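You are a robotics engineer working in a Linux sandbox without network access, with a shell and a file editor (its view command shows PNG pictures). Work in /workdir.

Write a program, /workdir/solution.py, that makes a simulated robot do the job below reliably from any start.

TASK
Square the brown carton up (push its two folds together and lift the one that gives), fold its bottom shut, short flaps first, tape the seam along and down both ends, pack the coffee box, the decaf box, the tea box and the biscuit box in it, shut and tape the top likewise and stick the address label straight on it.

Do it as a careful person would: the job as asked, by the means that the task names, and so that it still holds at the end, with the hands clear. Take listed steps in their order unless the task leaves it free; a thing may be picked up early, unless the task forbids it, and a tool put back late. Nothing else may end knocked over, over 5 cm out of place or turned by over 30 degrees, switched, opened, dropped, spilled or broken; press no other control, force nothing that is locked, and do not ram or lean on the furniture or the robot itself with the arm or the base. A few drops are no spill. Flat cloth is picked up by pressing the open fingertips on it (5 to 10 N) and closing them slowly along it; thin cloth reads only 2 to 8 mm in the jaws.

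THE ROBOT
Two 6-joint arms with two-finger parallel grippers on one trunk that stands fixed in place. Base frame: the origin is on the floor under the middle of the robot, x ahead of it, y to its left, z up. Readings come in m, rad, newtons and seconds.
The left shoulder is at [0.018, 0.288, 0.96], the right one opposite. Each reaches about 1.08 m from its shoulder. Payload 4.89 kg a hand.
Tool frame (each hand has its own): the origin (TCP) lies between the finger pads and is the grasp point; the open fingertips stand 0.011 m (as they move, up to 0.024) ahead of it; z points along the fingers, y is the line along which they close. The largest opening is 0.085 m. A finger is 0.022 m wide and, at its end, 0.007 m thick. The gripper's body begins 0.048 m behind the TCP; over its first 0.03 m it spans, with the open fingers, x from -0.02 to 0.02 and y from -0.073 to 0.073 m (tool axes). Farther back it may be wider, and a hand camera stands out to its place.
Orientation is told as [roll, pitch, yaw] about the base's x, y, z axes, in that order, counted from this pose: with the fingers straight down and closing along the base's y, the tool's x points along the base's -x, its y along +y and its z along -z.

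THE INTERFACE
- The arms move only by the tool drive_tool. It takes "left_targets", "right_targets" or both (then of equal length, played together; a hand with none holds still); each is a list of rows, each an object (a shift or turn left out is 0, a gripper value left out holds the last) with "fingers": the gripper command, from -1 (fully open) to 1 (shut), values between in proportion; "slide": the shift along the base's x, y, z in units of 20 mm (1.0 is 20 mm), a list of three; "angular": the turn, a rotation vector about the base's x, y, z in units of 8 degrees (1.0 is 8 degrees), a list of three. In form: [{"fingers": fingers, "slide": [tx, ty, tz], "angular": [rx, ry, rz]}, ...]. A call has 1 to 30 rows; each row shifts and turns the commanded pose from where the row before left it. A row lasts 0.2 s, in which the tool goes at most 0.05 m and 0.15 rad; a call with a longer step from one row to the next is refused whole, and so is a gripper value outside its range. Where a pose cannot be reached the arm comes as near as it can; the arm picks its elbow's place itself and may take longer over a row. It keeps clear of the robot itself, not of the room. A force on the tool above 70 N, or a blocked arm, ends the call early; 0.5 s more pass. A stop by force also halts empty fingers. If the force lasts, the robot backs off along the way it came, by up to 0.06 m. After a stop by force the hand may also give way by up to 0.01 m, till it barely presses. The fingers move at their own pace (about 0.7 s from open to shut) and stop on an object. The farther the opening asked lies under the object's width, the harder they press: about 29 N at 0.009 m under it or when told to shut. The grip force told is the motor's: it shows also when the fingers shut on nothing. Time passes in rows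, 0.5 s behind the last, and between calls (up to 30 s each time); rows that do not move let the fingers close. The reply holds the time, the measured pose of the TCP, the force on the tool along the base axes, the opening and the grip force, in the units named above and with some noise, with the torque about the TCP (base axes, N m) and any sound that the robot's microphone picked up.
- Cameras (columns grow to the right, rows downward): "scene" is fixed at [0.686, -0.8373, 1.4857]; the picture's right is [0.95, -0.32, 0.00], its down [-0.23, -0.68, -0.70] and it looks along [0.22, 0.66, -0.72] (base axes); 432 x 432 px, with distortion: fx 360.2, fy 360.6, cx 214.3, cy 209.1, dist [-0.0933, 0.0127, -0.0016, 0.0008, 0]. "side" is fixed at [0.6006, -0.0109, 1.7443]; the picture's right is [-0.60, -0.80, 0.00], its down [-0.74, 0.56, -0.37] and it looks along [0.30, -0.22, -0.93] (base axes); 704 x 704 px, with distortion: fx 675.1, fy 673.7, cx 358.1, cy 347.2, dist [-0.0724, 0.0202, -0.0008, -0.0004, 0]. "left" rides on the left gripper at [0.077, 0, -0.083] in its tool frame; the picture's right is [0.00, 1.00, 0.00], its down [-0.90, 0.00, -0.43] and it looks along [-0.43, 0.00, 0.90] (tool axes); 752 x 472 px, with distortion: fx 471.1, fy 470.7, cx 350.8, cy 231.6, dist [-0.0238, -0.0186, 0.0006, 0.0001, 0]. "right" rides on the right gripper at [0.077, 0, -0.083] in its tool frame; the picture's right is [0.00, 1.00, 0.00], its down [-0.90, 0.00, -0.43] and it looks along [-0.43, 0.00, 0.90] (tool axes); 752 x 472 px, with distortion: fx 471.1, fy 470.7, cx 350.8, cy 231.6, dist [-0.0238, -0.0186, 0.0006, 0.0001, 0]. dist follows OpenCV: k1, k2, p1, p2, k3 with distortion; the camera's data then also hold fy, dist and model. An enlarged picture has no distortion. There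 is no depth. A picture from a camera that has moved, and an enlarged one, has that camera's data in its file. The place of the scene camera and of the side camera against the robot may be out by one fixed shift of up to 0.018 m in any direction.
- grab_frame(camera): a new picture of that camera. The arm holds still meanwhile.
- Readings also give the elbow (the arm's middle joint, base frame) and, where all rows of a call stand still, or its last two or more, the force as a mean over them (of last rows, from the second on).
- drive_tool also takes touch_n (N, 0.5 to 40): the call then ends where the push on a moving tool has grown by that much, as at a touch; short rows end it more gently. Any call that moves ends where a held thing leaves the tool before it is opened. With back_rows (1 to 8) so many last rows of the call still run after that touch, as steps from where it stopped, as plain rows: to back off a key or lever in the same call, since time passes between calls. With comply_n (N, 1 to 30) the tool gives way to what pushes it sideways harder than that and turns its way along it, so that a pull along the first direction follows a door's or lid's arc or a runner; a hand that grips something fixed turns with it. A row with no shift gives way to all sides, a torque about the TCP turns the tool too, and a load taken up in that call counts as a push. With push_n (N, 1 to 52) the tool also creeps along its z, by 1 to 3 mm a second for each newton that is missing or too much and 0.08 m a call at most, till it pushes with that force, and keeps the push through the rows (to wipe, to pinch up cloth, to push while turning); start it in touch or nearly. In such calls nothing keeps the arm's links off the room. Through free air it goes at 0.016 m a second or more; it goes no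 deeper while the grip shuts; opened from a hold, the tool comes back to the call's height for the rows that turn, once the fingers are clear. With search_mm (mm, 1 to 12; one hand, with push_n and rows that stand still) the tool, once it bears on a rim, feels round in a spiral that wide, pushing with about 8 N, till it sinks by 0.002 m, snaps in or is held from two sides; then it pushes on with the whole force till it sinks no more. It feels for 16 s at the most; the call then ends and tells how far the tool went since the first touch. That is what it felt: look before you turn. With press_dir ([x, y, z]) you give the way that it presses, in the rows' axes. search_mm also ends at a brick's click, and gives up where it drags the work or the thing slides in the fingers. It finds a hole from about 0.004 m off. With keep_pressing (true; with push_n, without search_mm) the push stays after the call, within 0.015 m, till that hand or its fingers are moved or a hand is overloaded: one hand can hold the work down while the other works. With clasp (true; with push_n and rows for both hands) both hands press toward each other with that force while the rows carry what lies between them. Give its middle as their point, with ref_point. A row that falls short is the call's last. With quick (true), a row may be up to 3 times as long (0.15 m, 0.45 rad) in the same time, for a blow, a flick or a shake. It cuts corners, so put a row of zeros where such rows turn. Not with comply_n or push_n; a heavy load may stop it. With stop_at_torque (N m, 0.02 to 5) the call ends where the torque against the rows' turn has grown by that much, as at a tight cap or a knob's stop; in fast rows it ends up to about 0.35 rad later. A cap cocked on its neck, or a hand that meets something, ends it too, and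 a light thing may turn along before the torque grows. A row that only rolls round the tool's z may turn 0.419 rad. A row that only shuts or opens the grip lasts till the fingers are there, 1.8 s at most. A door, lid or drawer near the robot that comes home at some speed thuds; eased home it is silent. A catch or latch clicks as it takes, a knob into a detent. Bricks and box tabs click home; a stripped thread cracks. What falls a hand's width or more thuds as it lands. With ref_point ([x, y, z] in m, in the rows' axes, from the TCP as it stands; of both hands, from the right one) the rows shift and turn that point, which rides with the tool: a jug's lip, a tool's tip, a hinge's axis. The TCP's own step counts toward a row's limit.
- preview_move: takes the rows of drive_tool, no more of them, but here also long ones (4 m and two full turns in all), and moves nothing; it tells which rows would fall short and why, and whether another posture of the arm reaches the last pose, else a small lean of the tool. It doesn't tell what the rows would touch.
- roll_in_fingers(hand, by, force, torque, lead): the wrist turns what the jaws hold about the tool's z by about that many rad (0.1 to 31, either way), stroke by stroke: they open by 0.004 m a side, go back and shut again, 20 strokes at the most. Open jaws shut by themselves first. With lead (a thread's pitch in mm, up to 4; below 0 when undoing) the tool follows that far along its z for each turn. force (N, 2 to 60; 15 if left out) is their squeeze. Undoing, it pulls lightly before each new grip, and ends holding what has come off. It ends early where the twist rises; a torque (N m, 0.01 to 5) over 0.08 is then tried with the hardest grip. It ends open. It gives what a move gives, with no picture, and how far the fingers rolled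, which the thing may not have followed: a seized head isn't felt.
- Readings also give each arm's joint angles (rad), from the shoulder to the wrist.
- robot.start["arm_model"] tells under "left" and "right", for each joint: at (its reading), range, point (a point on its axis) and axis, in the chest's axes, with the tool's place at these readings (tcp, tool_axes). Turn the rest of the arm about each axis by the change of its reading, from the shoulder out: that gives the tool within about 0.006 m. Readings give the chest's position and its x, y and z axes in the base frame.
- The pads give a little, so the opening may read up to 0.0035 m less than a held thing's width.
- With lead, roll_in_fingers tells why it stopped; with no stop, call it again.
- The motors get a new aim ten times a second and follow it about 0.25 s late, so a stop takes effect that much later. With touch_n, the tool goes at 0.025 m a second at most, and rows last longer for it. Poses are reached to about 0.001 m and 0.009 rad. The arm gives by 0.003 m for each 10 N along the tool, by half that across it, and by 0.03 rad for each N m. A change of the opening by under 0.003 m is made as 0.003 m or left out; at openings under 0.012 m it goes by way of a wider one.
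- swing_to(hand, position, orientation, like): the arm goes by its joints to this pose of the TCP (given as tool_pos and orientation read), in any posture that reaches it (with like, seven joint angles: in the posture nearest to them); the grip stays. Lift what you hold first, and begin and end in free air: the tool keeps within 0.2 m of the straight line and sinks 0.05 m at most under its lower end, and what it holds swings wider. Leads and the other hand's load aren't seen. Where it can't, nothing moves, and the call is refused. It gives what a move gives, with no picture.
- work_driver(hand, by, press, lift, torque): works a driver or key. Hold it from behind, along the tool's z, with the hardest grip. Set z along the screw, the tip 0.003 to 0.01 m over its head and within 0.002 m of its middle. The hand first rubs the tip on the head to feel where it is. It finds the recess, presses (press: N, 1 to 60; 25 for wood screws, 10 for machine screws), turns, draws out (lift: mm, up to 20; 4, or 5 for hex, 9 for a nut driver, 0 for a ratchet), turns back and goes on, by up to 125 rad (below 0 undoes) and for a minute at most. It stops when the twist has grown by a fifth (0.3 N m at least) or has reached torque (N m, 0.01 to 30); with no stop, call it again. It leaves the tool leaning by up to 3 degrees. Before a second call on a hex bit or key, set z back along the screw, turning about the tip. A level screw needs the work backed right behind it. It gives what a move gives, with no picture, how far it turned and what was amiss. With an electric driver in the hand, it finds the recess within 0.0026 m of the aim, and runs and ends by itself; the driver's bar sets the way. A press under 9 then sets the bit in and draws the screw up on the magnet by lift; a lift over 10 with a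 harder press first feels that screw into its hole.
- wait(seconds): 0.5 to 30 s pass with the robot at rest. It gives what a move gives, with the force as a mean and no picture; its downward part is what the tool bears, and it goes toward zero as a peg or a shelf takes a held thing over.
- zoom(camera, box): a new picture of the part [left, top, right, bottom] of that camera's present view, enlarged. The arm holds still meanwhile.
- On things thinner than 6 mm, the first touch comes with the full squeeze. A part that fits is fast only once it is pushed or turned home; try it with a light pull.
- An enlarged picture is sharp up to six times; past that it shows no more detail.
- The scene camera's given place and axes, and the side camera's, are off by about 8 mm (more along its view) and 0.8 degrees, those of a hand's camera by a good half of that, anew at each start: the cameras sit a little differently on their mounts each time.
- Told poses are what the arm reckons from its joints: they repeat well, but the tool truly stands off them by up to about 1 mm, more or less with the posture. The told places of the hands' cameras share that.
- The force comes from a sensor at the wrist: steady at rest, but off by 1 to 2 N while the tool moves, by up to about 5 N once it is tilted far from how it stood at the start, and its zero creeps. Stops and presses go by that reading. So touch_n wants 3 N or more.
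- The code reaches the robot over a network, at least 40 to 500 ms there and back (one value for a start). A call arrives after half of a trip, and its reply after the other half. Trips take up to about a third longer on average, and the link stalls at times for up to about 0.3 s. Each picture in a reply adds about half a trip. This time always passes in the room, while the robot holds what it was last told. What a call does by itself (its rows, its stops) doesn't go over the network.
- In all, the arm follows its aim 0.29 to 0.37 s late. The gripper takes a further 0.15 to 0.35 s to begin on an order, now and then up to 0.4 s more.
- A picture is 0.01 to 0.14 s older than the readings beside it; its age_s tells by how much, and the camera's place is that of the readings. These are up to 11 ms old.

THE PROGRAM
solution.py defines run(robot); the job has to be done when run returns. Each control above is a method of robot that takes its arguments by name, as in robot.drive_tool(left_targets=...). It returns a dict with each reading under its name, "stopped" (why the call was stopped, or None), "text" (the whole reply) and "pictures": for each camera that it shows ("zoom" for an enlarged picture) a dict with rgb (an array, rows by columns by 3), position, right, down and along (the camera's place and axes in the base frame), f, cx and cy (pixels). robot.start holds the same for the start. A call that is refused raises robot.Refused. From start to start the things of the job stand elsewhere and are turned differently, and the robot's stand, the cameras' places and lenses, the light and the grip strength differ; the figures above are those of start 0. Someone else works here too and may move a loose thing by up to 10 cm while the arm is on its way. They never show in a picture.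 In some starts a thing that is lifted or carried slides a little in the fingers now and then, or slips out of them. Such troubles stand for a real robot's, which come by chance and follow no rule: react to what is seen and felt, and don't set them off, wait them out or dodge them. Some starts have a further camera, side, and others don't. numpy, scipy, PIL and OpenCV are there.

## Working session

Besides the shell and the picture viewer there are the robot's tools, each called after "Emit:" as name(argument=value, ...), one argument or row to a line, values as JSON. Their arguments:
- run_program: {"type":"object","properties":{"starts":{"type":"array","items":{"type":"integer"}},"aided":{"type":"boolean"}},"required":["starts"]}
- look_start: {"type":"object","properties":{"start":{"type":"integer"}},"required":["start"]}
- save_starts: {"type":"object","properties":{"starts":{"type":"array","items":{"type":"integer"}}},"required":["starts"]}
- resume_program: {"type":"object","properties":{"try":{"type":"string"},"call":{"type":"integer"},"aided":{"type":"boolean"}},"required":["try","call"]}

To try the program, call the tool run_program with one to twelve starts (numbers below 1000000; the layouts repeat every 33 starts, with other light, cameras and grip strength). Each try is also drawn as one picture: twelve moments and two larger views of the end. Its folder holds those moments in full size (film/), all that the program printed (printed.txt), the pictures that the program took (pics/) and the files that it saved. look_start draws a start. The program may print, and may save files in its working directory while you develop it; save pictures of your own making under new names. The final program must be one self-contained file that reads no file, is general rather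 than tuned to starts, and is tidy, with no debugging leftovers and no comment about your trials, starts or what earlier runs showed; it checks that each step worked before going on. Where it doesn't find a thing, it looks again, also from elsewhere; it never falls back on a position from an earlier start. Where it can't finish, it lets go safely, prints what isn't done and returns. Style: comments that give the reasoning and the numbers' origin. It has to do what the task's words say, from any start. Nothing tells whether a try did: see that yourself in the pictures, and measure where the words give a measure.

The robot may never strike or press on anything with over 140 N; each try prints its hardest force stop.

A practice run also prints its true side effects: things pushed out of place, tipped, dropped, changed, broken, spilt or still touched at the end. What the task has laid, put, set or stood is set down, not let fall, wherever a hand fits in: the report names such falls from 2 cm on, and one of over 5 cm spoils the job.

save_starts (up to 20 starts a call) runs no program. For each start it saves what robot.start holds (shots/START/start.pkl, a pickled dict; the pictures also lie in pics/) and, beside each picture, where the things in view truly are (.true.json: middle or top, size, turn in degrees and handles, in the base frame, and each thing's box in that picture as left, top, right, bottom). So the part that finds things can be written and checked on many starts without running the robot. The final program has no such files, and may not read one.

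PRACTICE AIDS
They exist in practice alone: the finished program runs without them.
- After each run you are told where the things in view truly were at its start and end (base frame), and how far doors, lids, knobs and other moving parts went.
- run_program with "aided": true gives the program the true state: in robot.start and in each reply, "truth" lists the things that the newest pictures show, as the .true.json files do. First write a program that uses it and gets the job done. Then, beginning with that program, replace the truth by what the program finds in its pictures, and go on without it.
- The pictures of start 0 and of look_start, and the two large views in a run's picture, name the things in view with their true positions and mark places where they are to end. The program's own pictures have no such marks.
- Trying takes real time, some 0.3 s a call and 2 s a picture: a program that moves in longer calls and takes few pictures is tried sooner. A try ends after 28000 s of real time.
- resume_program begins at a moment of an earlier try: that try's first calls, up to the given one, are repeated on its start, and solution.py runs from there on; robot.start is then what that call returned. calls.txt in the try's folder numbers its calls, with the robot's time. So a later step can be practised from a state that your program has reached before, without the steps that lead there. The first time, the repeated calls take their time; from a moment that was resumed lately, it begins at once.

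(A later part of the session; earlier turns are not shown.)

Emit:
run_program(
  starts=[404,214,230,107],
  aided=true,
)

```text
start 404: the program ran to its end; ended at 607 s after 225 calls; force stops 0; side effects: none; picture: runs/064_start404/film.png
truly, at the start (base frame, m): brown carton middle [0.756, -0.195, 0.742], turned -94.0 degrees; coffee box middle [0.895, 0.176, 0.761], turned -3.0 degrees; brown carton inside top [0.712, -0.192, 0.818], turned -94.0 degrees; decaf box middle [0.759, 0.237, 0.761], turned -168.0 degrees; tea box middle [0.777, -0.013, 0.76], turned 119.0 degrees; biscuit box middle [0.665, 0.154, 0.759], turned -88.0 degrees; address label middle [0.921, -0.01, 0.815], turned -105.0 degrees; brown carton back bottom flap middle [0.658, -0.339, 0.751], turned to 0.0 degrees (shut 90.0, open 0.0); brown carton back wall middle [0.747, -0.344, 0.751], turned to 178.0 degrees (shut 90.0, open 0.0); brown carton front bottom flap middle [0.668, -0.189, 0.742], turned to 0.0 degrees (shut 90.0, open 0.0); brown carton left bottom flap middle [0.674, -0.154, 0.748], turned to 0.0 degrees (shut 90.0, open 0.0); brown carton back top flap middle [0.835, -0.35, 0.751], turned to 0.0 degrees (shut 90.0, open 0.0); brown carton left wall middle [0.759, -0.16, 0.748], turned to 2.0 degrees (shut 90.0, open 0.0); brown carton front top flap middle [0.845, -0.2, 0.742], turned to 0.0 degrees (shut 90.0, open 0.0); brown carton left top flap middle [0.843, -0.165, 0.748], turned to 0.0 degrees (shut 90.0, open 0.0); red tape gun middle [0.779, -0.645, 0.769], turned 24.0 degrees
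truly, at the end (base frame, m): brown carton middle [0.611, -0.193, 0.866], turned -68.0 degrees; coffee box middle [0.895, 0.176, 0.761], turned -3.0 degrees; brown carton inside top [0.683, -0.164, 0.911], turned -68.0 degrees; decaf box middle [0.759, 0.237, 0.761], turned -168.0 degrees; tea box middle [0.773, 0.101, 0.76], turned -180.0 degrees; biscuit box middle [0.665, 0.154, 0.759], turned -88.0 degrees; address label middle [0.921, -0.01, 0.815], turned -105.0 degrees; brown carton front bottom flap middle [0.647, -0.178, 0.917], turned to 90.2 degrees (shut 90.0, open 0.0); brown carton right bottom flap middle [0.712, -0.233, 0.913], turned to 90.0 degrees (shut 90.0, open 0.0); brown carton right wall middle [0.725, -0.269, 0.866], turned to 88.7 degrees (shut 90.0, open 0.0); brown carton back bottom flap middle [0.72, -0.152, 0.917], turned to 90.3 degrees (shut 90.0, open 0.0); brown carton left bottom flap middle [0.655, -0.097, 0.913], turned to 90.0 degrees (shut 90.0, open 0.0)
truly, parts that move: brown carton back bottom flap turns from 90 (shut) to 0 (open) degrees: 0 at the start, -0.1 to 90.3 on the way, 90.3 at the end; brown carton back wall turns from 90 (shut) to 0 (open) degrees: 178 at the start, 61.6 to 178 on the way, 91.3 at the end; brown carton front bottom flap turns from 90 (shut) to 0 (open) degrees: 0 at the start, 0 to 90.3 on the way, 90.2 at the end; brown carton left bottom flap turns from 90 (shut) to 0 (open) degrees: 0 at the start, 0 to 126.4 on the way, 90 at the end; brown carton back top flap turns from 90 (shut) to 0 (open) degrees: 0 at the start, 0 to 3.6 on the way, 1.9 at the end; brown carton left wall turns from 90 (shut) to 0 (open) degrees: 2 at the start, 2 to 118.4 on the way, 88.7 at the end; brown carton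 front top flap turns from 90 (shut) to 0 (open) degrees: 0 at the start, -0.9 to 1.4 on the way, -0.6 at the end; brown carton left top flap turns from 90 (shut) to 0 (open) degrees: 0 at the start, 0 to 0 on the way, 0 at the end
All steps are done.

start 214: the program ran to its end; ended at 432 s after 157 calls; force stops 0; side effects: none; picture: runs/064_start214/film.png
truly, at the start (base frame, m): brown carton middle [0.746, -0.196, 0.742], turned -99.0 degrees; coffee box middle [0.632, 0.109, 0.761], turned -110.0 degrees; brown carton inside top [0.702, -0.188, 0.818], turned -99.0 degrees; decaf box middle [0.643, 0.306, 0.761], turned -108.0 degrees; tea box middle [0.75, 0.053, 0.76], turned 34.0 degrees; biscuit box middle [0.781, 0.265, 0.759], turned -97.0 degrees; address label middle [0.895, 0.098, 0.815], turned -117.0 degrees; brown carton back bottom flap middle [0.634, -0.329, 0.751], turned to 0.0 degrees (shut 90.0, open 0.0); brown carton front bottom flap middle [0.659, -0.181, 0.742], turned to 0.0 degrees (shut 90.0, open 0.0); brown carton left bottom flap middle [0.668, -0.147, 0.748], turned to 0.0 degrees (shut 90.0, open 0.0); brown carton back wall middle [0.722, -0.344, 0.751], turned to 178.0 degrees (shut 90.0, open 0.0); brown carton left wall middle [0.752, -0.161, 0.748], turned to 2.0 degrees (shut 90.0, open 0.0); brown carton back top flap middle [0.81, -0.358, 0.751], turned to 0.0 degrees (shut 90.0, open 0.0); brown carton front top flap middle [0.834, -0.21, 0.742], turned to 0.0 degrees (shut 90.0, open 0.0); brown carton left top flap middle [0.836, -0.175, 0.748], turned to 0.0 degrees (shut 90.0, open 0.0); label feeder middle [0.897, 0.096, 0.777], turned -117.0 degrees
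truly, at the end (base frame, m): brown carton middle [0.56, -0.223, 0.866], turned -68.0 degrees; coffee box middle [0.632, 0.109, 0.761], turned -110.0 degrees; brown carton inside top [0.631, -0.195, 0.911], turned -68.0 degrees; decaf box middle [0.643, 0.306, 0.761], turned -108.0 degrees; tea box middle [0.75, 0.053, 0.76], turned 34.0 degrees; biscuit box middle [0.781, 0.265, 0.759], turned -97.0 degrees; address label middle [0.895, 0.098, 0.815], turned -117.0 degrees; brown carton front bottom flap middle [0.595, -0.209, 0.917], turned to 90.2 degrees (shut 90.0, open 0.0); brown carton right bottom flap middle [0.66, -0.264, 0.913], turned to 90.0 degrees (shut 90.0, open 0.0); brown carton right wall middle [0.673, -0.3, 0.866], turned to 89.0 degrees (shut 90.0, open 0.0); brown carton back bottom flap middle [0.668, -0.183, 0.917], turned to 90.3 degrees (shut 90.0, open 0.0); brown carton left bottom flap middle [0.604, -0.128, 0.913], turned to 90.0 degrees (shut 90.0, open 0.0); brown carton front top flap middle [0.56, -0.223, 0.778], turned to -0.1 degrees (shut 90.0, open 0.0); brown carton right top flap middle [0.673, -0.3, 0.782], turned to -0.0 degrees (shut 90.0, open 0.0); brown carton back wall middle [0.704, -0.169, 0.866], turned to 91.0 degrees (shut 90.0, open 0.0); brown carton left wall middle [0.59, -0.092, 0.866], turned to 89.0 degrees (shut 90.0, open 0.0)
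truly, parts that move: brown carton back bottom flap turns from 90 (shut) to 0 (open) degrees: 0 at the start, -0.4 to 90.3 on the way, 90.3 at the end; brown carton front bottom flap turns from 90 (shut) to 0 (open) degrees: 0 at the start, 0 to 90.3 on the way, 90.2 at the end; brown carton left bottom flap turns from 90 (shut) to 0 (open) degrees: 0 at the start, 0 to 125.8 on the way, 90 at the end; brown carton back wall turns from 90 (shut) to 0 (open) degrees: 178 at the start, 70.4 to 178 on the way, 91 at the end; brown carton left wall turns from 90 (shut) to 0 (open) degrees: 2 at the start, 2 to 109.6 on the way, 89 at the end; brown carton back top flap turns from 90 (shut) to 0 (open) degrees: 0 at the start, 0 to 2.9 on the way, 1.8 at the end; brown carton front top flap turns from 90 (shut) to 0 (open) degrees: 0 at the start, -0.5 to 1.6 on the way, -0.1 at the end; brown carton left top flap turns from 90 (shut) to 0 (open) degrees: 0 at the start, 0 to 0 on the way, 0 at the end
All steps are done.

start 230: the program ran to its end; ended at 498 s after 183 calls; force stops 0; side effects: none; picture: runs/064_start230/film.png
truly, at the start (base frame, m): brown carton middle [0.724, -0.234, 0.742], turned -79.0 degrees; coffee box middle [0.917, 0.078, 0.761], turned -87.0 degrees; brown carton inside top [0.68, -0.243, 0.818], turned -79.0 degrees; decaf box middle [0.731, 0.104, 0.761], turned 114.0 degrees; tea box middle [0.904, -0.082, 0.76], turned 56.0 degrees; biscuit box middle [0.732, -0.044, 0.759], turned 60.0 degrees; address label middle [1.036, -0.045, 0.815], turned -111.0 degrees; brown carton back bottom flap middle [0.666, -0.399, 0.751], turned to 0.0 degrees (shut 90.0, open 0.0); brown carton front bottom flap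 middle [0.636, -0.252, 0.742], turned to 0.0 degrees (shut 90.0, open 0.0); brown carton left bottom flap middle [0.633, -0.217, 0.748], turned to 0.0 degrees (shut 90.0, open 0.0); brown carton back wall middle [0.753, -0.381, 0.751], turned to 178.0 degrees (shut 90.0, open 0.0); brown carton left wall middle [0.717, -0.2, 0.748], turned to 2.0 degrees (shut 90.0, open 0.0); brown carton back top flap middle [0.84, -0.364, 0.751], turned to 0.0 degrees (shut 90.0, open 0.0)
truly, at the end (base frame, m): brown carton middle [0.661, -0.147, 0.866], turned -69.0 degrees; coffee box middle [0.917, 0.078, 0.761], turned -87.0 degrees; brown carton inside top [0.733, -0.119, 0.911], turned -69.0 degrees; decaf box middle [0.739, 0.152, 0.761], turned 180.0 degrees; tea box middle [0.904, -0.082, 0.76], turned 56.0 degrees; biscuit box middle [0.694, -0.672, 0.759], turned 0.0 degrees; address label middle [1.036, -0.045, 0.815], turned -111.0 degrees; brown carton front bottom flap middle [0.697, -0.133, 0.917], turned to 90.2 degrees (shut 90.0, open 0.0); brown carton right bottom flap middle [0.761, -0.189, 0.913], turned to 90.0 degrees (shut 90.0, open 0.0)
truly, parts that move: brown carton back bottom flap turns from 90 (shut) to 0 (open) degrees: 0 at the start, -0.6 to 90.3 on the way, 90.3 at the end; brown carton front bottom flap turns from 90 (shut) to 0 (open) degrees: 0 at the start, -0.4 to 90.3 on the way, 90.2 at the end; brown carton left bottom flap turns from 90 (shut) to 0 (open) degrees: 0 at the start, 0 to 126.2 on the way, 90 at the end; brown carton back wall turns from 90 (shut) to 0 (open) degrees: 178 at the start, 82.3 to 178 on the way, 91.3 at the end; brown carton left wall turns from 90 (shut) to 0 (open) degrees: 2 at the start, 2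 to 97.7 on the way, 88.7 at the end; brown carton back top flap turns from 90 (shut) to 0 (open) degrees: 0 at the start, 0 to 6.5 on the way, 1.6 at the end; brown carton left top flap turns from 90 (shut) to 0 (open) degrees: 0 at the start, 0 to 0 on the way, 0 at the end; brown carton front top flap turns from 90 (shut) to 0 (open) degrees: 0 at the start, -0.2 to 1.1 on the way, 0 at the end
All steps are done.

start 107: the program ran to its end; ended at 442 s after 165 calls; force stops 0; side effects: none; picture: runs/064_start107/film.png
truly, at the start (base frame, m): brown carton middle [0.756, -0.195, 0.742], turned -94.0 degrees; coffee box middle [0.895, 0.176, 0.761], turned -3.0 degrees; brown carton inside top [0.712, -0.192, 0.818], turned -94.0 degrees; decaf box middle [0.759, 0.237, 0.761], turned -168.0 degrees; tea box middle [0.777, -0.013, 0.76], turned 119.0 degrees; biscuit box middle [0.665, 0.154, 0.759], turned -88.0 degrees; address label middle [0.921, -0.01, 0.815], turned -105.0 degrees; brown carton back bottom flap middle [0.658, -0.339, 0.751], turned to 0.0 degrees (shut 90.0, open 0.0); brown carton front bottom flap middle [0.668, -0.189, 0.742], turned to 0.0 degrees (shut 90.0, open 0.0); brown carton left bottom flap middle [0.674, -0.154, 0.748], turned to 0.0 degrees (shut 90.0, open 0.0); brown carton right bottom flap middle [0.66, -0.374, 0.744], turned to -0.0 degrees (shut 90.0, open 0.0); brown carton back wall middle [0.747, -0.344, 0.751], turned to 178.0 degrees (shut 90.0, open 0.0); brown carton left wall middle [0.759, -0.16, 0.748], turned to 2.0 degrees (shut 90.0, open 0.0); brown carton right wall middle [0.744, -0.38, 0.744], turned to 2.0 degrees (shut 90.0, open 0.0); brown carton back top flap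 middle [0.835, -0.35, 0.751], turned to 0.0 degrees (shut 90.0, open 0.0); brown carton left top flap middle [0.843, -0.165, 0.748], turned to 0.0 degrees (shut 90.0, open 0.0)
truly, at the end (base frame, m): brown carton middle [0.618, -0.2, 0.866], turned -68.0 degrees; coffee box middle [0.895, 0.176, 0.761], turned -3.0 degrees; brown carton inside top [0.688, -0.171, 0.911], turned -68.0 degrees; decaf box middle [0.759, 0.237, 0.761], turned -168.0 degrees; tea box middle [0.778, 0.097, 0.76], turned -180.0 degrees; biscuit box middle [0.665, 0.154, 0.759], turned -88.0 degrees; address label middle [0.921, -0.01, 0.815], turned -105.0 degrees; brown carton front bottom flap middle [0.653, -0.186, 0.917], turned to 90.2 degrees (shut 90.0, open 0.0); brown carton right bottom flap middle [0.718, -0.24, 0.913], turned to 90.0 degrees (shut 90.0, open 0.0); brown carton right wall middle [0.732, -0.276, 0.866], turned to 88.8 degrees (shut 90.0, open 0.0); brown carton back bottom flap middle [0.725, -0.159, 0.917], turned to 90.3 degrees (shut 90.0, open 0.0); brown carton left bottom flap middle [0.66, -0.105, 0.913], turned to 90.0 degrees (shut 90.0, open 0.0)
truly, parts that move: brown carton back bottom flap turns from 90 (shut) to 0 (open) degrees: 0 at the start, -0.5 to 90.3 on the way, 90.3 at the end; brown carton front bottom flap turns from 90 (shut) to 0 (open) degrees: 0 at the start, -0.1 to 90.3 on the way, 90.2 at the end; brown carton left bottom flap turns from 90 (shut) to 0 (open) degrees: 0 at the start, 0 to 126.3 on the way, 90 at the end; brown carton right bottom flap turns from 90 (shut) to 0 (open) degrees: -0 at the start, -0 to 126.4 on the way, 90 at the end; brown carton back wall turns from 90 (shut) to 0 (open) degrees: 178 at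 the start, 82.8 to 178 on the way, 91.2 at the end; brown carton left wall turns from 90 (shut) to 0 (open) degrees: 2 at the start, 2 to 97.2 on the way, 88.8 at the end; brown carton right wall turns from 90 (shut) to 0 (open) degrees: 2 at the start, 2 to 97.2 on the way, 88.8 at the end; brown carton back top flap turns from 90 (shut) to 0 (open) degrees: 0 at the start, 0 to 3 on the way, 2 at the end
All steps are done.
```

```bash
cd /workdir && for s in 404 214 230 107; do echo == $s; cat runs/064_start$s/printed.txt; grep -E "lay_tape>drive|press>bear|lost|Could" runs/064_start$s/log.txt | sed -E 's/L\[[^R]*R\[/R[/' | cut -c1-170 | awk 'NR<=70' | grep -n -E "w22|lost|Could" | head -$([ $s = 404 ] && echo 62 || echo 11); done
```

```text
== 404
All steps are done.
1:[120] t344 lay_tape>drive:1786 R[726 -291 1053]e[-0 -0 1]F[1 -4 -2]w22.0T[9 42 62]
2:[121] t347 press>bear:352 R[718 -271 1052]e[-1 -1 0]F[3 -6 -3]w22.0T[-44 11 45]
3:[122] t348 press>bear:352 R[717 -268 1053]e[-0 -2 1]F[2 -8 -1]w22.4T[-56 22 32]
4:[123] t350 press>bear:352 R[716 -266 1053]e[-0 -2 1]F[2 -8 -2]w22.8T[-58 12 29]
5:[124] t352 press>bear:352 R[715 -264 1053]e[-0 -2 1]F[2 -8 -2]w22.8T[-58 8 23]
10:[129] t360 lay_tape>drive:1786 R[693 -208 1105]e[-1 0 2]F[2 -2 4]w22.4T[-21 16 46] >> heard: rip
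11:[130] t362 press>bear:352 R[690 -203 1105]e[-1 -0 2]F[2 -4 5]w22.4T[-41 5 45]
12:[131] t364 lay_tape>drive:1786 R[674 -162 1105]e[-0 -1 2]F[1 -4 4]w22.4T[-30 8 45] >> heard: rip
13:[138] t380 lay_tape>drive:1786 R[674 -161 1105]e[-1 0 3]F[2 -3 7]w22.0T[-36 5 57]
14:[139] t382 press>bear:352 R[674 -161 1105]e[-1 0 3]F[2 -3 7]w22.0T[-35 4 57]
15:[140] t384 press>bear:352 R[674 -161 1105]e[-0 -0 2]F[2 -4 5]w22.0T[-34 3 52]
16:[141] t386 lay_tape>drive:1786 R[644 -87 1105]e[-1 0 2]F[1 -4 4]w22.4T[-26 -5 49] >> heard: rip, rip
17:[142] t388 press>bear:352 R[644 -87 1105]e[-1 0 2]F[1 -4 4]w22.4T[-27 -7 46]
18:[143] t390 press>bear:352 R[644 -87 1105]e[-1 0 3]F[1 -3 4]w22.4T[-25 -8 45]
19:[144] t391 press>bear:352 R[644 -87 1105]e[-1 1 3]F[1 -3 6]w22.4T[-31 -5 46]
20:[145] t394 lay_tape>drive:1786 R[615 -14 1104]e[-0 -1 3]F[1 -4 6]w22.4T[-42 2 40] >> heard: rip, rip
21:[146] t396 press>bear:352 R[615 -14 1104]e[-0 -1 3]F[2 -4 5]w22.4T[-42 0 43]
22:[147] t402 lay_tape>drive:1786 R[565 109 999]e[-0 -0 -0]F[1 -2 -3]w22.0T[25 40 34]
23:[148] t404 press>bear:352 R[568 100 1001]e[-1 -0 -0]F[1 -1 -3]w22.0T[27 34 25]
24:[149] t406 press>bear:352 R[570 96 1001]e[-0 -1 -1]F[0 -1 -3]w22.0T[28 43 27]
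25:[150] t408 press>bear:352 R[571 94 1001]e[-1 1 -0]F[-1 2 -3]w22.4T[55 47 41] >> heard: rip
26:[151] t409 press>bear:352 R[571 93 1001]e[-1 1 -1]F[-1 2 -2]w22.4T[59 54 37]
27:[152] t411 press>bear:352 R[571 92 1001]e[-1 1 -1]F[-1 2 -2]w22.4T[62 51 45]
28:[153] t413 lay_tape>drive:1786 R[572 91 960]e[-1 0 -1]F[-1 2 -2]w22.8T[58 63 56] >> heard: rip
29:[154] t420 lay_tape>drive:1786 R[665 -140 1170]e[-1 -1 -1]F[0 -2 -3]w22.0T[15 35 34] >> heard: snap
30:[184] t499 lay_tape>drive:1786 R[728 -288 1053]e[-1 1 0]F[2 -3 -3]w22.0T[15 30 44]
31:[185] t501 press>bear:352 R[721 -269 1053]e[0 -1 0]F[2 -7 -2]w22.0T[-47 13 41]
32:[186] t503 press>bear:352 R[720 -267 1053]e[-0 -1 1]F[2 -8 -1]w22.4T[-53 13 25]
33:[187] t504 press>bear:352 R[720 -266 1053]e[-0 -1 1]F[2 -8 -2]w22.4T[-55 10 24]
34:[188] t506 lay_tape>drive:1786 R[719 -265 1053]e[-0 -1 1]F[2 -8 -2]w22.8T[-57 6 20]
35:[189] t508 lay_tape>drive:1786 R[719 -263 1054]e[0 -1 1]F[2 -8 -2]w22.8T[-58 6 21]
37:[191] t512 lay_tape>drive:1786 R[698 -212 1106]e[-1 1 2]F[1 -4 2]w22.0T[-21 11 48] >> heard: rip, rip
38:[192] t514 press>bear:352 R[695 -206 1105]e[-1 0 2]F[2 -4 4]w22.4T[-34 2 46]
39:[193] t516 lay_tape>drive:1786 R[678 -166 1105]e[-1 -0 2]F[2 -4 4]w22.4T[-31 6 47] >> heard: rip
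40:[200] t531 lay_tape>drive:1786 R[679 -166 1105]e[-0 0 3]F[2 -2 6]w22.0T[-24 7 48]
41:[201] t532 press>bear:352 R[679 -166 1105]e[-0 0 3]F[2 -2 5]w22.0T[-24 5 45]
42:[202] t535 lay_tape>drive:1786 R[648 -92 1105]e[-1 -1 2]F[0 -4 5]w22.0T[-39 2 37] >> heard: rip, rip
43:[203] t537 press>bear:352 R[648 -92 1105]e[-1 -1 2]F[2 -3 5]w22.0T[-29 -11 44]
44:[204] t540 lay_tape>drive:1786 R[618 -19 1105]e[-1 -1 2]F[1 -4 5]w22.4T[-38 2 38] >> heard: rip, rip
45:[205] t542 press>bear:352 R[618 -19 1105]e[-1 -1 2]F[1 -4 5]w22.4T[-36 3 41]
46:[206] t548 lay_tape>drive:1786 R[568 105 999]e[-1 0 -0]F[0 -3 -3]w22.0T[25 38 43]
47:[207] t550 press>bear:352 R[571 96 1001]e[-1 0 -1]F[0 -0 -3]w22.0T[38 46 34]
48:[208] t552 press>bear:352 R[572 94 1002]e[-1 1 -0]F[-2 2 -2]w22.4T[56 57 27] >> heard: rip
49:[209] t554 lay_tape>drive:1786 R[572 93 961]e[-1 0 -0]F[-0 0 -2]w22.4T[48 51 43] >> heard: rip, rip
50:[210] t561 lay_tape>drive:1786 R[667 -138 1172]e[-1 -1 -0]F[1 -2 -3]w22.0T[17 33 29] >> heard: snap
== 214
All steps are done.
3:[115] t321 press>bear:352 R[666 -299 1054]e[-0 -1 1]F[3 -4 -6]w22.5T[-33 -33 8]
4:[116] t322 press>bear:352 R[666 -298 1055]e[-0 -2 1]F[3 -5 -5]w22.5T[-39 -30 4]
5:[117] t324 lay_tape>drive:1786 R[665 -297 1055]e[0 -2 1]F[3 -5 -5]w22.5T[-42 -31 2]
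6:[118] t326 lay_tape>drive:1786 R[664 -296 1055]e[-0 -2 2]F[4 -5 -5]w22.5T[-45 -32 0]
7:[119] t327 lay_tape>drive:1786 R[664 -294 1055]e[-0 -2 2]F[4 -6 -6]w22.8T[-45 -32 5]
19:[137] t370 press>bear:352 R[522 65 1002]e[-2 2 0]F[-0 4 -6]w22.5T[66 14 12] >> heard: rip
20:[138] t371 press>bear:352 R[523 64 1002]e[-3 2 0]F[-1 5 -6]w22.5T[72 14 13]
21:[139] t373 press>bear:352 R[523 64 1002]e[-3 3 0]F[-0 5 -6]w22.5T[71 15 13]
22:[140] t374 press>bear:352 R[523 63 1002]e[-3 3 -0]F[-0 5 -6]w22.8T[73 16 16]
23:[141] t377 lay_tape>drive:1786 R[524 63 961]e[-2 2 -0]F[0 4 -6]w22.8T[64 10 19] >> heard: rip
== 230
All steps are done.
1:[138] t386 lay_tape>drive:1786 R[774 -245 1057]e[-0 1 0]F[-3 -2 -0]w22.1T[1 48 7]
2:[139] t388 press>bear:352 R[766 -225 1057]e[0 -0 1]F[-1 -5 0]w22.1T[-61 31 4]
3:[140] t390 press>bear:352 R[764 -223 1057]e[-0 -2 1]F[-1 -6 1]w22.4T[-69 34 -9]
4:[141] t391 lay_tape>drive:1786 R[764 -223 1057]e[-0 -2 1]F[-2 -7 2]w22.4T[-71 33 -11]
5:[142] t393 lay_tape>drive:1786 R[764 -221 1057]e[0 -1 1]F[-1 -7 2]w22.7T[-74 36 -15]
6:[143] t394 lay_tape>drive:1786 R[764 -220 1058]e[0 -1 2]F[-1 -7 0]w22.7T[-72 26 -15]
7:[144] t397 lay_tape>drive:1786 R[744 -168 1108]e[-0 0 1]F[-3 -2 2]w22.1T[-10 45 6] >> heard: rip, rip
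8:[145] t399 press>bear:352 R[741 -162 1108]e[-1 0 2]F[-2 -2 6]w22.1T[-33 38 8]
9:[146] t400 press>bear:352 R[742 -161 1108]e[-0 1 2]F[-2 -1 8]w22.1T[-32 39 8]
10:[147] t402 lay_tape>drive:1786 R[726 -120 1106]e[-1 1 1]F[-2 -2 7]w22.1T[-44 27 5] >> heard: rip
11:[154] t417 lay_tape>drive:1786 R[726 -121 1107]e[-1 0 2]F[-2 -1 7]w22.1T[-26 35 13]
== 107
All steps are done.
1:[123] t336 lay_tape>drive:1786 R[737 -300 1053]e[1 -0 0]F[-1 -1 -6]w22.1T[18 -20 10]
2:[124] t338 press>bear:352 R[728 -280 1053]e[0 -1 0]F[-0 -3 -5]w22.1T[-27 -32 7]
3:[125] t340 press>bear:352 R[727 -276 1053]e[0 -1 0]F[-0 -6 -4]w22.4T[-42 -36 -6]
4:[126] t341 press>bear:352 R[726 -275 1054]e[-0 -2 1]F[0 -6 -4]w22.4T[-52 -41 -10]
5:[127] t343 lay_tape>drive:1786 R[725 -274 1054]e[0 -2 1]F[1 -6 -4]w22.4T[-57 -39 -7]
6:[128] t344 lay_tape>drive:1786 R[725 -273 1054]e[1 -2 1]F[1 -7 -4]w22.8T[-60 -43 -5]
7:[129] t346 lay_tape>drive:1786 R[724 -272 1054]e[0 -2 1]F[1 -7 -5]w22.8T[-57 -54 -6]
8:[130] t349 lay_tape>drive:1786 R[703 -222 1106]e[-1 -1 1]F[-1 -1 -0]w22.1T[-9 -34 10] >> heard: rip, rip
9:[131] t351 press>bear:352 R[702 -216 1105]e[0 -0 2]F[-0 -2 2]w22.1T[-36 -43 11]
10:[132] t353 lay_tape>drive:1786 R[684 -175 1105]e[-0 -1 2]F[-1 -2 2]w22.1T[-36 -40 12] >> heard: rip
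11:[139] t367 lay_tape>drive:1786 R[684 -174 1105]e[-0 0 2]F[-0 -1 2]w22.1T[-20 -43 15]
```

```bash
cd /workdir && cat dev/hook.py; grep -n "PIC" runs/064_start404/log.txt | sed -n 1,40p | cut -c1-100; grep -n "GUN_" src/*.py | head -20
```

```text
# ================================================================ DEVELOPMENT HOOK
import pickle, base64, traceback, time as _time
np.set_printoptions(precision=3, suppress=True, linewidth=200)
def log(*a):
    with open('log.txt', 'a') as f: f.write(' '.join(map(str, a)) + '\n')
def _mm(v): return '[' + ' '.join(f'{x*1000:.0f}' for x in v) + ']'
def _pl(p): return 'None' if p is None else f'({p.origin[0]:.3f} {p.origin[1]:.3f} {p.yaw:.1f})'
Place.__repr__ = _pl
import sys as _sys, types as _types
_m = _sys.modules['sol'] = _types.ModuleType('sol')
for _c in [v for v in list(globals().values()) if isinstance(v, type) and v.__module__ == __name__]:
    _c.__module__ = 'sol'; setattr(_m, _c.__name__, _c)
class Spy:
    def __init__(s, r, n0):
        s.r, s.n, s.start, s.Refused, s.job, s.truths = r, n0, r.start, r.Refused, None, {}
        s.truth = {t['name']: t for t in r.start.get('truth', [])}
    def __getattr__(s, name):
        def call(**kw):
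            out = getattr(s.r, name)(**kw); s.n += 1
            st = [f for f in traceback.extract_stack()[:-1] if f.name not in ('run', '_send', 'follow', 'go', 'shift', 'call', '<module>', 'snap', 'picture', 'dev_steps', '<listcomp>', 'f', 'work', 'attempt', '<lambda>') and f.filename.endswith('solution.py')]
            where = '>'.join(f.name[:10] for f in st[-2:]) + (f':{st[-1].lineno}' if st else '')
            if out.get('pictures'):
                s.truth = {t['name']: t for t in out.get('truth', [])}
                s.truths[s.n] = dict(truth=s.truth, where=where, job=state(s.job), cam=kw.get('camera'))
                pickle.dump(s.truths, open('truths.pkl', 'wb'))
                log(f'[{s.n}] PIC {kw.get("camera")} {where}')
            elif name == 'drive_tool':
                o = f'[{s.n}] t{out["t"]:.0f} {where}'
                for h in HANDS:
                    if f'{h}_targets' in kw or h in s.job.arms.pressing:
                        p = np.array(out[f'{h}_tool_pos']); aim = s.job.arms.aim[h].p + 0.02 * sum((np.array(r['slide']) for r in kw.get(f'{h}_targets', [])), np.zeros(3))
                        o += f' {h[0].upper()}{_mm(p)}e{_mm(p - aim)}F[' + ' '.join(f'{x:.0f}' for x in out[f'{h}_wrist_force']) + f']w{out[h + "_gripper_width"]*1000:.1f}'
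                        if s.job.arms.load[h] is not None: o += 'T[' + ' '.join(f'{x*100:.0f}' for x in out[f'{h}_ft_torque']) + ']'
                extra = [l[:160 if 'reach' in l else 60].replace('the force on the tool changed by as much as was asked', 'TOUCH') for l in out['text'].split('\n') if not l.startswith(('t:', 'left_', 'right_', 'chest', 'stops so far', 'truth', 'left joints', 'right joints'))]
                extra = ['TOUCH' if 'force on the tool changed' in l else l for l in extra]
                log(o + (' >> ' + '; '.join(extra) if extra else ''))
            return out
        return call
def state(job):
    return pickle.dumps(dict(job={k: v for k, v in vars(job).items() if k not in ('arms', 'eyes') and not callable(v)}, arms={k: v for k, v in vars(job.arms).items() if k not in ('robot', 'reply') and not callable(v)},
                             eyes={k: v for k, v in vars(job.eyes).items() if k not in ('robot',)}))
def angles(T):
    return ' '.join(''.join(w[0] if w != 'back' else 'k' for w in n.split()[2:]) + f"={t['now']:.0f}" for n, t in sorted(T.items()) if 'now' in t)
def true_place(name, T):
    if name == 'carton':
        c = T.get('brown carton')
        return c and Place((*c['centre'][:2], 0.74), c['yaw'] + 90).shifted(y=-0.075)
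    if name == 'gun':
        c = T.get('red tape gun')
        return c and Place((*c['centre'][:2], 0.74), c['yaw']).shifted(-0.0855, -0.017)
    c = T.get('address label' if name == 'label' else name + ' box')
    return c and Place((*c['centre'][:2], 0.74), c['yaw'] + (90 if name == 'label' else 0))
def true_carton(T, guess):
    c = T.get('brown carton')
    if not c: return None
    a = [t['now'] if 'back' not in n else 180 - t['now'] for n, t in T.items() if n.endswith('wall') and 'now' in t]
    a = a[0] if a else 90
    yaw = guess.yaw + wrap(c['yaw'] + 90 - guess.yaw, 180)
    P = Place((*c['centre'][:2], 0.74), yaw); z = c['centre'][2] - 0.74
    if z < 0.01 or z > 0.14: return P.shifted(y=-0.075 * cos(a))
    return P.shifted((1 if z > 0.09 else -1) * (0.075 * sin(a) + 0.0017), -0.075 * cos(a))
def _err(p, t, period=180): return 'None' if p is None else '?' if t is None else 'err %.0f,%.0f,%.1f' % (*(p.origin - t.origin)[:2] * 1000, wrap(p.yaw - t.yaw, period))
_Eyes = Eyes
class LogEyes(_Eyes):
    def picture(s, *a):
        p = _Eyes.picture(s, *a); p.truth = dict(s.robot.truth); return p
    def _T(s, pics): return {k: v for p in pics for k, v in p.truth.items()}
    def calibrate(s, p):
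        n = _Eyes.calibrate(s, p); log('   calibrate', n, {h: (_mm(m[:3]), np.degrees(m[3:]).round(2)) for h, m in s.mounts.items()}); return n
    def bench(s, p):
        b = _Eyes.bench(s, p); log('   bench', b and (b.place, b.low, b.high)); return b
    def find(s, name, pics, area, parts=None):
        p, ag = _Eyes.find(s, name, pics, area, parts); log('   find', name, p, _err(p, true_place(name, s._T(pics))), round(ag, 2), '' if parts is None else _mm(parts[0].max(0) * (2, 2, 1))); return p, ag
    def carton(s, pics, edge, guess, shapes):
        T = s._T(pics); r = _Eyes.carton(s, pics, edge, guess, shapes); t = true_carton(T, guess)
        log('   carton', guess, '->', r and f'{r[0]} {r[1][0]} {np.round(r[1][1:])} {_err(r[0], t)}', np.round(s.last, 2), angles(T)); return r
    def gun(s, pics, area):
        r = _Eyes.gun(s, pics, area); log('   gun', r, r and _err(r[0], true_place('gun', s._T(pics)), 360), s.last); return r
    def gun_grasp(s, pic, pose):
        r = _Eyes.gun_grasp(s, pic, pose); log('   gun_grasp', r is not None, s.last); return r
    def taped(s, pics, place, top):
        r = _Eyes.taped(s, pics, place, top); log('   taped', r, np.round(s.last, 2)); return r
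    def label(s, pic, guess, parts):
        r = _Eyes.label(s, pic, guess, parts); t = pic.truth.get('address label')
        log('   label', r and (_mm(guess.local(r.origin)), round(r.yaw - guess.yaw, 1)), round(s.last, 2), 'true', t and (_mm(guess.local(t['centre'])), round(wrap(t['yaw'] - guess.yaw, 180), 1))); return r
_print = print
def print(*a):
    _print(*a); tb = _sys.exc_info()[2]
    log('!!!', *a, '>'.join(f'{f.name}:{f.lineno}' for f in traceback.extract_tb(tb)[2:]) if tb else '')
def dev_steps(job, spy, first, last):
    import os
    def wrapped(k, name, step):
        def f():
            if not os.path.exists(f'state_{k}.pkl'):
                log(f'=== step {k} {name} at call {spy.n} cpu {_time.process_time():.0f} real {_time.time() - spy.t0:.0f}'); open(f'state_{k}.pkl', 'wb').write(state(job))
            step()
            if k == last: log(f'=== step {k + 1} END at call {spy.n}'); open(f'state_{k + 1}.pkl', 'wb').write(state(job))
        return name, f
    spy.t0 = _time.time(); steps = [wrapped(k, *st) for k, st in enumerate(job.steps())][first:last + 1]
    job.__class__.steps = lambda s: steps
    job.work(); log(f'=== finished at call {spy.n} real {_time.time() - spy.t0:.0f}')
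def run(robot):
    global Eyes
    Eyes = LogEyes
    spy = Spy(robot, DEV['call']); spy.job = job = Job(spy)
    if DEV['state']:
        st = pickle.loads(base64.b64decode(DEV['state']))
        vars(job).update(st['job']); vars(job.arms).update(st['arms']); vars(job.eyes).update(st['eyes'])
    try:
        if 'experiment' in globals(): experiment(job, spy)
        else: dev_steps(job, spy, DEV['first'], DEV['last'])
    except Exception:
        log(traceback.format_exc()[-900:])
3:[2] PIC left survey>look:1031
5:[4] PIC left survey>look:1031
7:[6] PIC right survey>look:1031
10:[9] PIC right survey>look:1031
13:[12] PIC left overview>look:1031
15:[14] PIC right overview>look:1031
17:[16] PIC right overview>look:1031
32:[21] PIC left move_box>take_box:1201
45:[31] PIC left see_carton>look:1031
47:[33] PIC right see_carton>look:1031
57:[42] PIC left see_carton>look:1031
59:[44] PIC right see_carton>look:1031
77:[61] PIC left see_carton>look:1031
79:[63] PIC right see_carton>look:1031
88:[71] PIC left see_carton>look:1031
90:[73] PIC right see_carton>look:1031
94:[75] PIC left see_carton>look:1031
96:[77] PIC right see_carton>look:1031
123:[103] PIC left see_carton>look:1031
125:[105] PIC right see_carton>look:1031
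128:[107] PIC right find_gun>look:1031
138:[115] PIC left see_gun>look:1031
187:[163] PIC left taped>look:1031
189:[165] PIC right taped>look:1031
193:[167] PIC left see_carton>look:1031
195:[169] PIC right see_carton>look:1031
198:[171] PIC right find_gun>look:1031
208:[179] PIC left see_gun>look:1031
249:[219] PIC left taped>look:1031
251:[221] PIC right taped>look:1031
src/a_geometry.py:39:GUN_GRIP = np.array([0.047, 0.0, 0.0325])  # as near the heavy roll as the fingers fit
src/a_geometry.py:40:GUN_END = np.array([-0.04, 0.0, 0.028])    # near enough to the handle's end for that to swing past the palm
src/a_geometry.py:41:GUN_HUB = np.array([0.1205, 0.0264, 0.029])
src/a_geometry.py:42:GUN_ROLLER = np.array([0.228, -0.034, 0.029])
src/a_geometry.py:43:GUN_NOSE = np.array([0.228, -0.044, 0.0])  # where it bears on the bench when it is rolled to that side
src/c_eyes.py:92:ROLL = wheel(GUN_HUB, 0.056, (-0.024, 0.024))
src/c_eyes.py:94:PARTS = {"gun": [HANDLE, wheel(GUN_HUB, 0.036, [0.027])], "carton": Shape("flat").parts(),
src/c_eyes.py:97:GUN_LIES = {"flat": (0, 0), "upturned": (180, 0), "on its roll": (-90, -22), "on its roller": (90, 7)}
src/c_eyes.py:104:    roll, pitch = GUN_LIES[lie]
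src/c_eyes.py:105:    parts = [(part - Z * GUN_HUB[2]) @ (rot(Y, pitch) @ rot(X, roll)).T for part in (HANDLE, ROLL, tape, plate)]
src/c_eyes.py:366:        for lie, turn in itertools.product(GUN_LIES, (0, 180)):
src/c_eyes.py:396:            return Pose(GUN_GRIP + (values[0], 0, values[1]), rot(Y, -values[2]) @ DOWN, 0.0)
src/d_job.py:44:    roll = np.c_[wheel(GUN_HUB, 0.034, [0])[::2], np.full(9, 0.03)]
src/d_job.py:736:            way = [place.pose(Pose(GUN_NOSE + turn @ (grasp.p - GUN_NOSE), turn @ grasp.R, 0.0)) for turn in turns]
src/d_job.py:759:            grasp = next((grasp for grasp in (Pose(GUN_GRIP, rot(Y, -pitch) @ DOWN, 0.05) for pitch in (0, 5, 10, 15))
src/d_job.py:774:        place, hub, plate = self.gun, gun_parts(lie)[1].mean(axis=0), np.sign(GUN_LIES[lie][0])
src/d_job.py:791:        grasps = [Pose(GUN_END, rot(X, tilt) @ rot(Y, pitch) @ rot(Z, spin) @ DOWN, 0.06)
src/d_job.py:815:        around, length = self.obstacles("gun", "sheet"), GUN_NOSE[0] + ROLLER_RADIUS - GUN_END[0]
src/d_job.py:820:            way = [self.gun_home.shifted(turn=turn).pose(Pose(GUN_END + vec(x, 0, z), rot(Y, -ahead) @ axes, 0.0)) for x, z, ahead in steps]
src/d_job.py:876:            lever = gun @ (GUN_ROLLER - grasp.p)
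```

```bash
cd /workdir && sed -n 635,765p src/d_job.py; grep -n -A22 "^def gun_parts" src/c_eyes.py src/a_geometry.py; sed -n 40,48p src/d_job.py
```

```text
    def fold_short_flaps(self, most):
        """Fold both short flaps at once, so that the pushes cancel, and leave the right hand on them."""
        arms, pair = self.arms, 0.04

        def on_flap(hand, angle, radius=0.058, tilt=None, gap=0.0):
            axes = end_axes(hand, np.interp(angle, [0, 90], [30, 18]) if tilt is None else tilt)
            along, out = vec(0, -SIDE[hand] * sin(angle), cos(angle)), vec(0, SIDE[hand] * cos(angle), sin(angle))
            point = vec(0, SIDE[hand] * HALF_LONG, self.shape.middle + SHORT_HINGE) + along * radius
            return self.carton.pose(tip_at(point + out * (CARD + HALF_FINGER * abs(out @ axes[:, 0]) + gap), axes, pair))

        for hand in HANDS:
            self.travel(hand, on_flap(hand, 0, gap=0.03))
        angles = (*span(-10, most, 5), *span(most, 88, 8))
        arms.follow({hand: [on_flap(hand, a) for a in angles] for hand in HANDS})
        # The left hand keeps its flap down from near the crease, leaning out of the right one's way.
        arms.follow({LEFT: [on_flap(LEFT, 88, 0.03, 48)], RIGHT: [on_flap(RIGHT, 88)]}, step=0.008)
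        arms.pressing[LEFT] = arms.aim[LEFT]
        arms.follow({RIGHT: [on_flap(RIGHT, a) for a in span(88, 40, 10)] + [on_flap(RIGHT, 40, 0.1, gap=0.03)]})

        def astride(y, height):  # beyond the seam, where the near flap does not reach
            point = vec(0.042, y, self.shape.middle + SHORT_HINGE + CARD + height)
            return self.carton.pose(tip_at(point, rot(Z, spin) @ DOWN, OPEN))

        # The camera goes behind, as nearly as the wrist's range allows.
        for spin in (180, 185, 175, 190, 170, 195, 165, 200, 160):
            if all(in_reach(RIGHT, astride(y, 0)) and abs(posture(RIGHT, astride(y, 0)).q[5]) < 2.91 for y in (0, -0.025)):
                break
        self.travel(RIGHT, self.above(RIGHT, astride(-0.025, 0), 0.1))
        arms.follow({RIGHT: [astride(-0.025, 0.05), astride(-0.02, 0.03), astride(-0.008, 0.012), astride(0, -0.003)]},
                    step=0.008)
        arms.pressing[RIGHT] = arms.aim[RIGHT]
        arms.follow({LEFT: [on_flap(LEFT, 88, 0.03, 48, 0.015), on_flap(LEFT, 30, 0.05, 48, 0.04)]}, step=0.02)

    def fold_long_flap(self, hand, side, y, axes):
        """Press on a long flap's edge and lead it down. A plain push would only slide the carton.

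        axes gives the hand's axes for each angle of the flap. Gives the way to let the flap up again.
        """
        arms = self.arms

        def on_edge(angle, radius, lift=0.0):
            along, out = vec(-side * sin(angle), 0, cos(angle)), vec(side * cos(angle), 0, sin(angle))
            point = vec(side * HALF_WIDE, y, self.shape.middle + LONG_HINGE + lift) + along * radius + out * CARD
            return self.carton.pose(tip_at(point, axes(angle), 0.0))

        self.travel(hand, self.above(hand, on_edge(0, FLAP), 0.025))
        lower = arms.feel(hand, on_edge(0, FLAP), -Z)
        if lower is None:
            raise Trouble("a long flap is not where it should be")
        # 3 mm inside the edge gives about 10 N, enough to hold the carton by friction.
        arms.follow({hand: [on_edge(a, np.interp(a, [30, 60, 90], [0.072, 0.068, 0.06]),
                                    -lower * max(0, 1 - a / 90) + 0.004 * max(0, a / 30 - 2)) for a in span(0, 92, 3)]})
        arms.pressing[hand] = arms.aim[hand]
        return [on_edge(a, 0.062, 0.006) for a in span(90, 35, 12)] + [on_edge(25, 0.07, 0.04)]

    def fold(self, most):
        """Short flaps, near flap, far flap. Let go, the long ones spring halfway back."""
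        arms = self.arms
        for _ in range(4):
            self.settle()
            near_done, far_done = self.shape.near > 0, self.shape.far > 0
            if near_done and far_done:
                return
            if not (near_done or far_done):
                self.fold_short_flaps(most)
            if not near_done:
                leave = self.fold_long_flap(LEFT, -1, 0.068, lambda angle: rot(X, -20) @ rot(Y, -20 - angle / 5) @ DOWN)
                if RIGHT in arms.pressing:  # even when it has sprung back, that flap keeps the short ones down
                    arms.go(RIGHT, self.above(RIGHT, arms.aim[RIGHT], 0.11), step=0.02)
                arms.follow({LEFT: leave}, step=0.02)
            if not far_done:
                top = self.carton.at(HALF_WIDE, -0.03, self.shape.middle + HALF_TUBE + 0.01)
                axes = self.carton.axes.T @ leaning_to_reach(RIGHT, [top], self.carton.axes @ DOWN, 0.0)
                arms.follow({RIGHT: self.fold_long_flap(RIGHT, 1, -0.03, lambda angle: axes)}, step=0.02)
        raise Trouble("the flaps do not fold")

    def hold_seam(self):
        """Press both long flaps flat near the left end, with a finger on each."""
        arms = self.arms
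        hold = self.carton.pose(tip_at(vec(0, 0.085, self.shape.middle + HALF_SHUT), end_axes(LEFT, 25), 0.064))
        self.travel(LEFT, moved(hold, Z * 0.08))
        zero = arms.force(LEFT)
        arms.go(LEFT, hold, step=0.01)
        arms.bear(LEFT, moved(hold, -Z * 0.007), -Z, 24, zero)
        if abs(arms.pose(LEFT).p[2] - hold.p[2]) > 0.006:
            raise Trouble("the flaps do not lie flat")
        self.shape = self.shape._replace(short=90, near=90, far=90)

    # ------------------------------------------------------------ taping

    def gun_way(self, place, grasp):
        """Poses that roll the gripped gun up on the edge of its nose, lift it and swing it to the right.

        Lifted level, it would turn in a weak grip under its own weight, which lies 70 mm ahead of
        the fingers. Rolled by 55 degrees it bears mostly on one jaw. So it goes level only for want of room.
        The way ends low and near the bench's edge: what falls from there stays within reach.
        """
        around, shares = self.obstacles("gun"), np.linspace(0, 1, 12)
        handle = rod((-0.055 - grasp.p @ X) * grasp.R[0], (0, 0, 0), 0.017)
        for yaw, lift in itertools.product((0, -15, -30, -45), (0.1, 0.15)):
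            turns = [rot(Z, yaw * share) @ rot(X, 55 * share) for share in shares]
            way = [place.pose(Pose(GUN_NOSE + turn @ (grasp.p - GUN_NOSE), turn @ grasp.R, 0.0)) for turn in turns]
            nearer, swing = self.bench.place.at(0.08)[0] - way[-1].p[0], wrap(place.yaw + yaw + 60)
            way += [Pose(way[-1].p + vec(nearer * share ** 2, 0, lift * share),
                         rot(Z, place.yaw + yaw - swing * share) @ rot(X, 55 + 15 * share) @ grasp.R, 0.0) for share in shares[1:]]
            if all(is_free(RIGHT, pose, around, 0.005, handle) for pose in way[5:]):
                return way
        return [moved(place.pose(grasp._replace(w=0.0)), Z * 0.1 * share) for share in shares]

    def grip_gun(self, pose, balls, way_home):
        """Go down on the handle and shut the jaws. Tells whether they hold it."""
        arms, before = self.arms, moved(pose, -pose.R[:, 2] * 0.06)
        self.travel(RIGHT, before)
        if not arms.go(RIGHT, pose, step=0.005, touch=8) and arms.take(RIGHT, HANDLE_WIDTH, 0.0, balls):
            self.carried, self.gun, self.way_home = Carried("gun", RIGHT), None, way_home
            return True
        arms.grip(RIGHT, pose.w)
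        arms.go(RIGHT, before, step=0.015)
        return False

    def take_gun(self):
        """Grip the handle from above, with the hand leant back no more than its reach demands."""
        for _ in range(6):
            upturned, place = self.find_gun(), self.gun
            grasp = next((grasp for grasp in (Pose(GUN_GRIP, rot(Y, -pitch) @ DOWN, 0.05) for pitch in (0, 5, 10, 15))
                          if all(is_free(RIGHT, moved(each.pose(grasp), Z * up), self.obstacles("gun", "sheet"))
                                 for each in (place, self.gun_home) for up in (0, 0.06))), None)
            if upturned or grasp is None:
                self.lift_gun_home(upturned)
            elif self.grip_gun(place.pose(grasp), gun_balls(grasp), self.gun_way(self.gun_home, grasp)[::-1]):
                return self.arms.follow({RIGHT: self.gun_way(place, grasp)})
src/c_eyes.py:100:def gun_parts(lie):
src/c_eyes.py-101-    """The handle, the roll, the tape on its way to the roller and the steel plate, as they lie on the bench."""
src/c_eyes.py-102-    tape = np.array([(x, y, z) for x, y in ((0.165, -0.028), (0.226, -0.046)) for z in (0.005, 0.053)])
src/c_eyes.py-103-    plate = np.array([(0.045, -0.017, 0), (0.045, 0.038, 0), (0.153, 0.039, 0), (0.23, -0.037, 0)])
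src/c_eyes.py-104-    roll, pitch = GUN_LIES[lie]
src/c_eyes.py-105-    parts = [(part - Z * GUN_HUB[2]) @ (rot(Y, pitch) @ rot(X, roll)).T for part in (HANDLE, ROLL, tape, plate)]
src/c_eyes.py-106-    return [part - Z * np.vstack(parts)[:, 2].min() for part in parts]
src/c_eyes.py-107-
src/c_eyes.py-108-
src/c_eyes.py-109-def climb(score, start, steps, halvings=5):
src/c_eyes.py-110-    """The best values near start, found by trying a step each way, with ever smaller steps."""
src/c_eyes.py-111-    best, steps = np.array(start, float), np.array(steps, float)
src/c_eyes.py-112-    top = score(best)
src/c_eyes.py-113-    for _ in range(halvings + 1):
src/c_eyes.py-114-        for _ in range(25):
src/c_eyes.py-115-            before = best
src/c_eyes.py-116-            for step in np.diag(steps):
src/c_eyes.py-117-                for trial in (best + step, best - step):
src/c_eyes.py-118-                    value = score(trial)
src/c_eyes.py-119-                    if value > top:
src/c_eyes.py-120-                        best, top = trial, value
src/c_eyes.py-121-                        break
src/c_eyes.py-122-            if best is before:


def gun_balls(grasp):
    """The gun in the axes of a hand that holds it, with room under the nose, which may droop in the fingers."""
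    roll = np.c_[wheel(GUN_HUB, 0.034, [0])[::2], np.full(9, 0.03)]
    balls = np.vstack([rod((-0.055, 0, 0.03), (0.06, 0, 0.03), 0.017), roll,
                       *(rod((0.185, -0.015, z), (0.225, -0.033, z), 0.014) for z in (-0.01, 0.014, 0.044))])
    return placed(balls - (*grasp.p, 0), 0, grasp.R.T)
```

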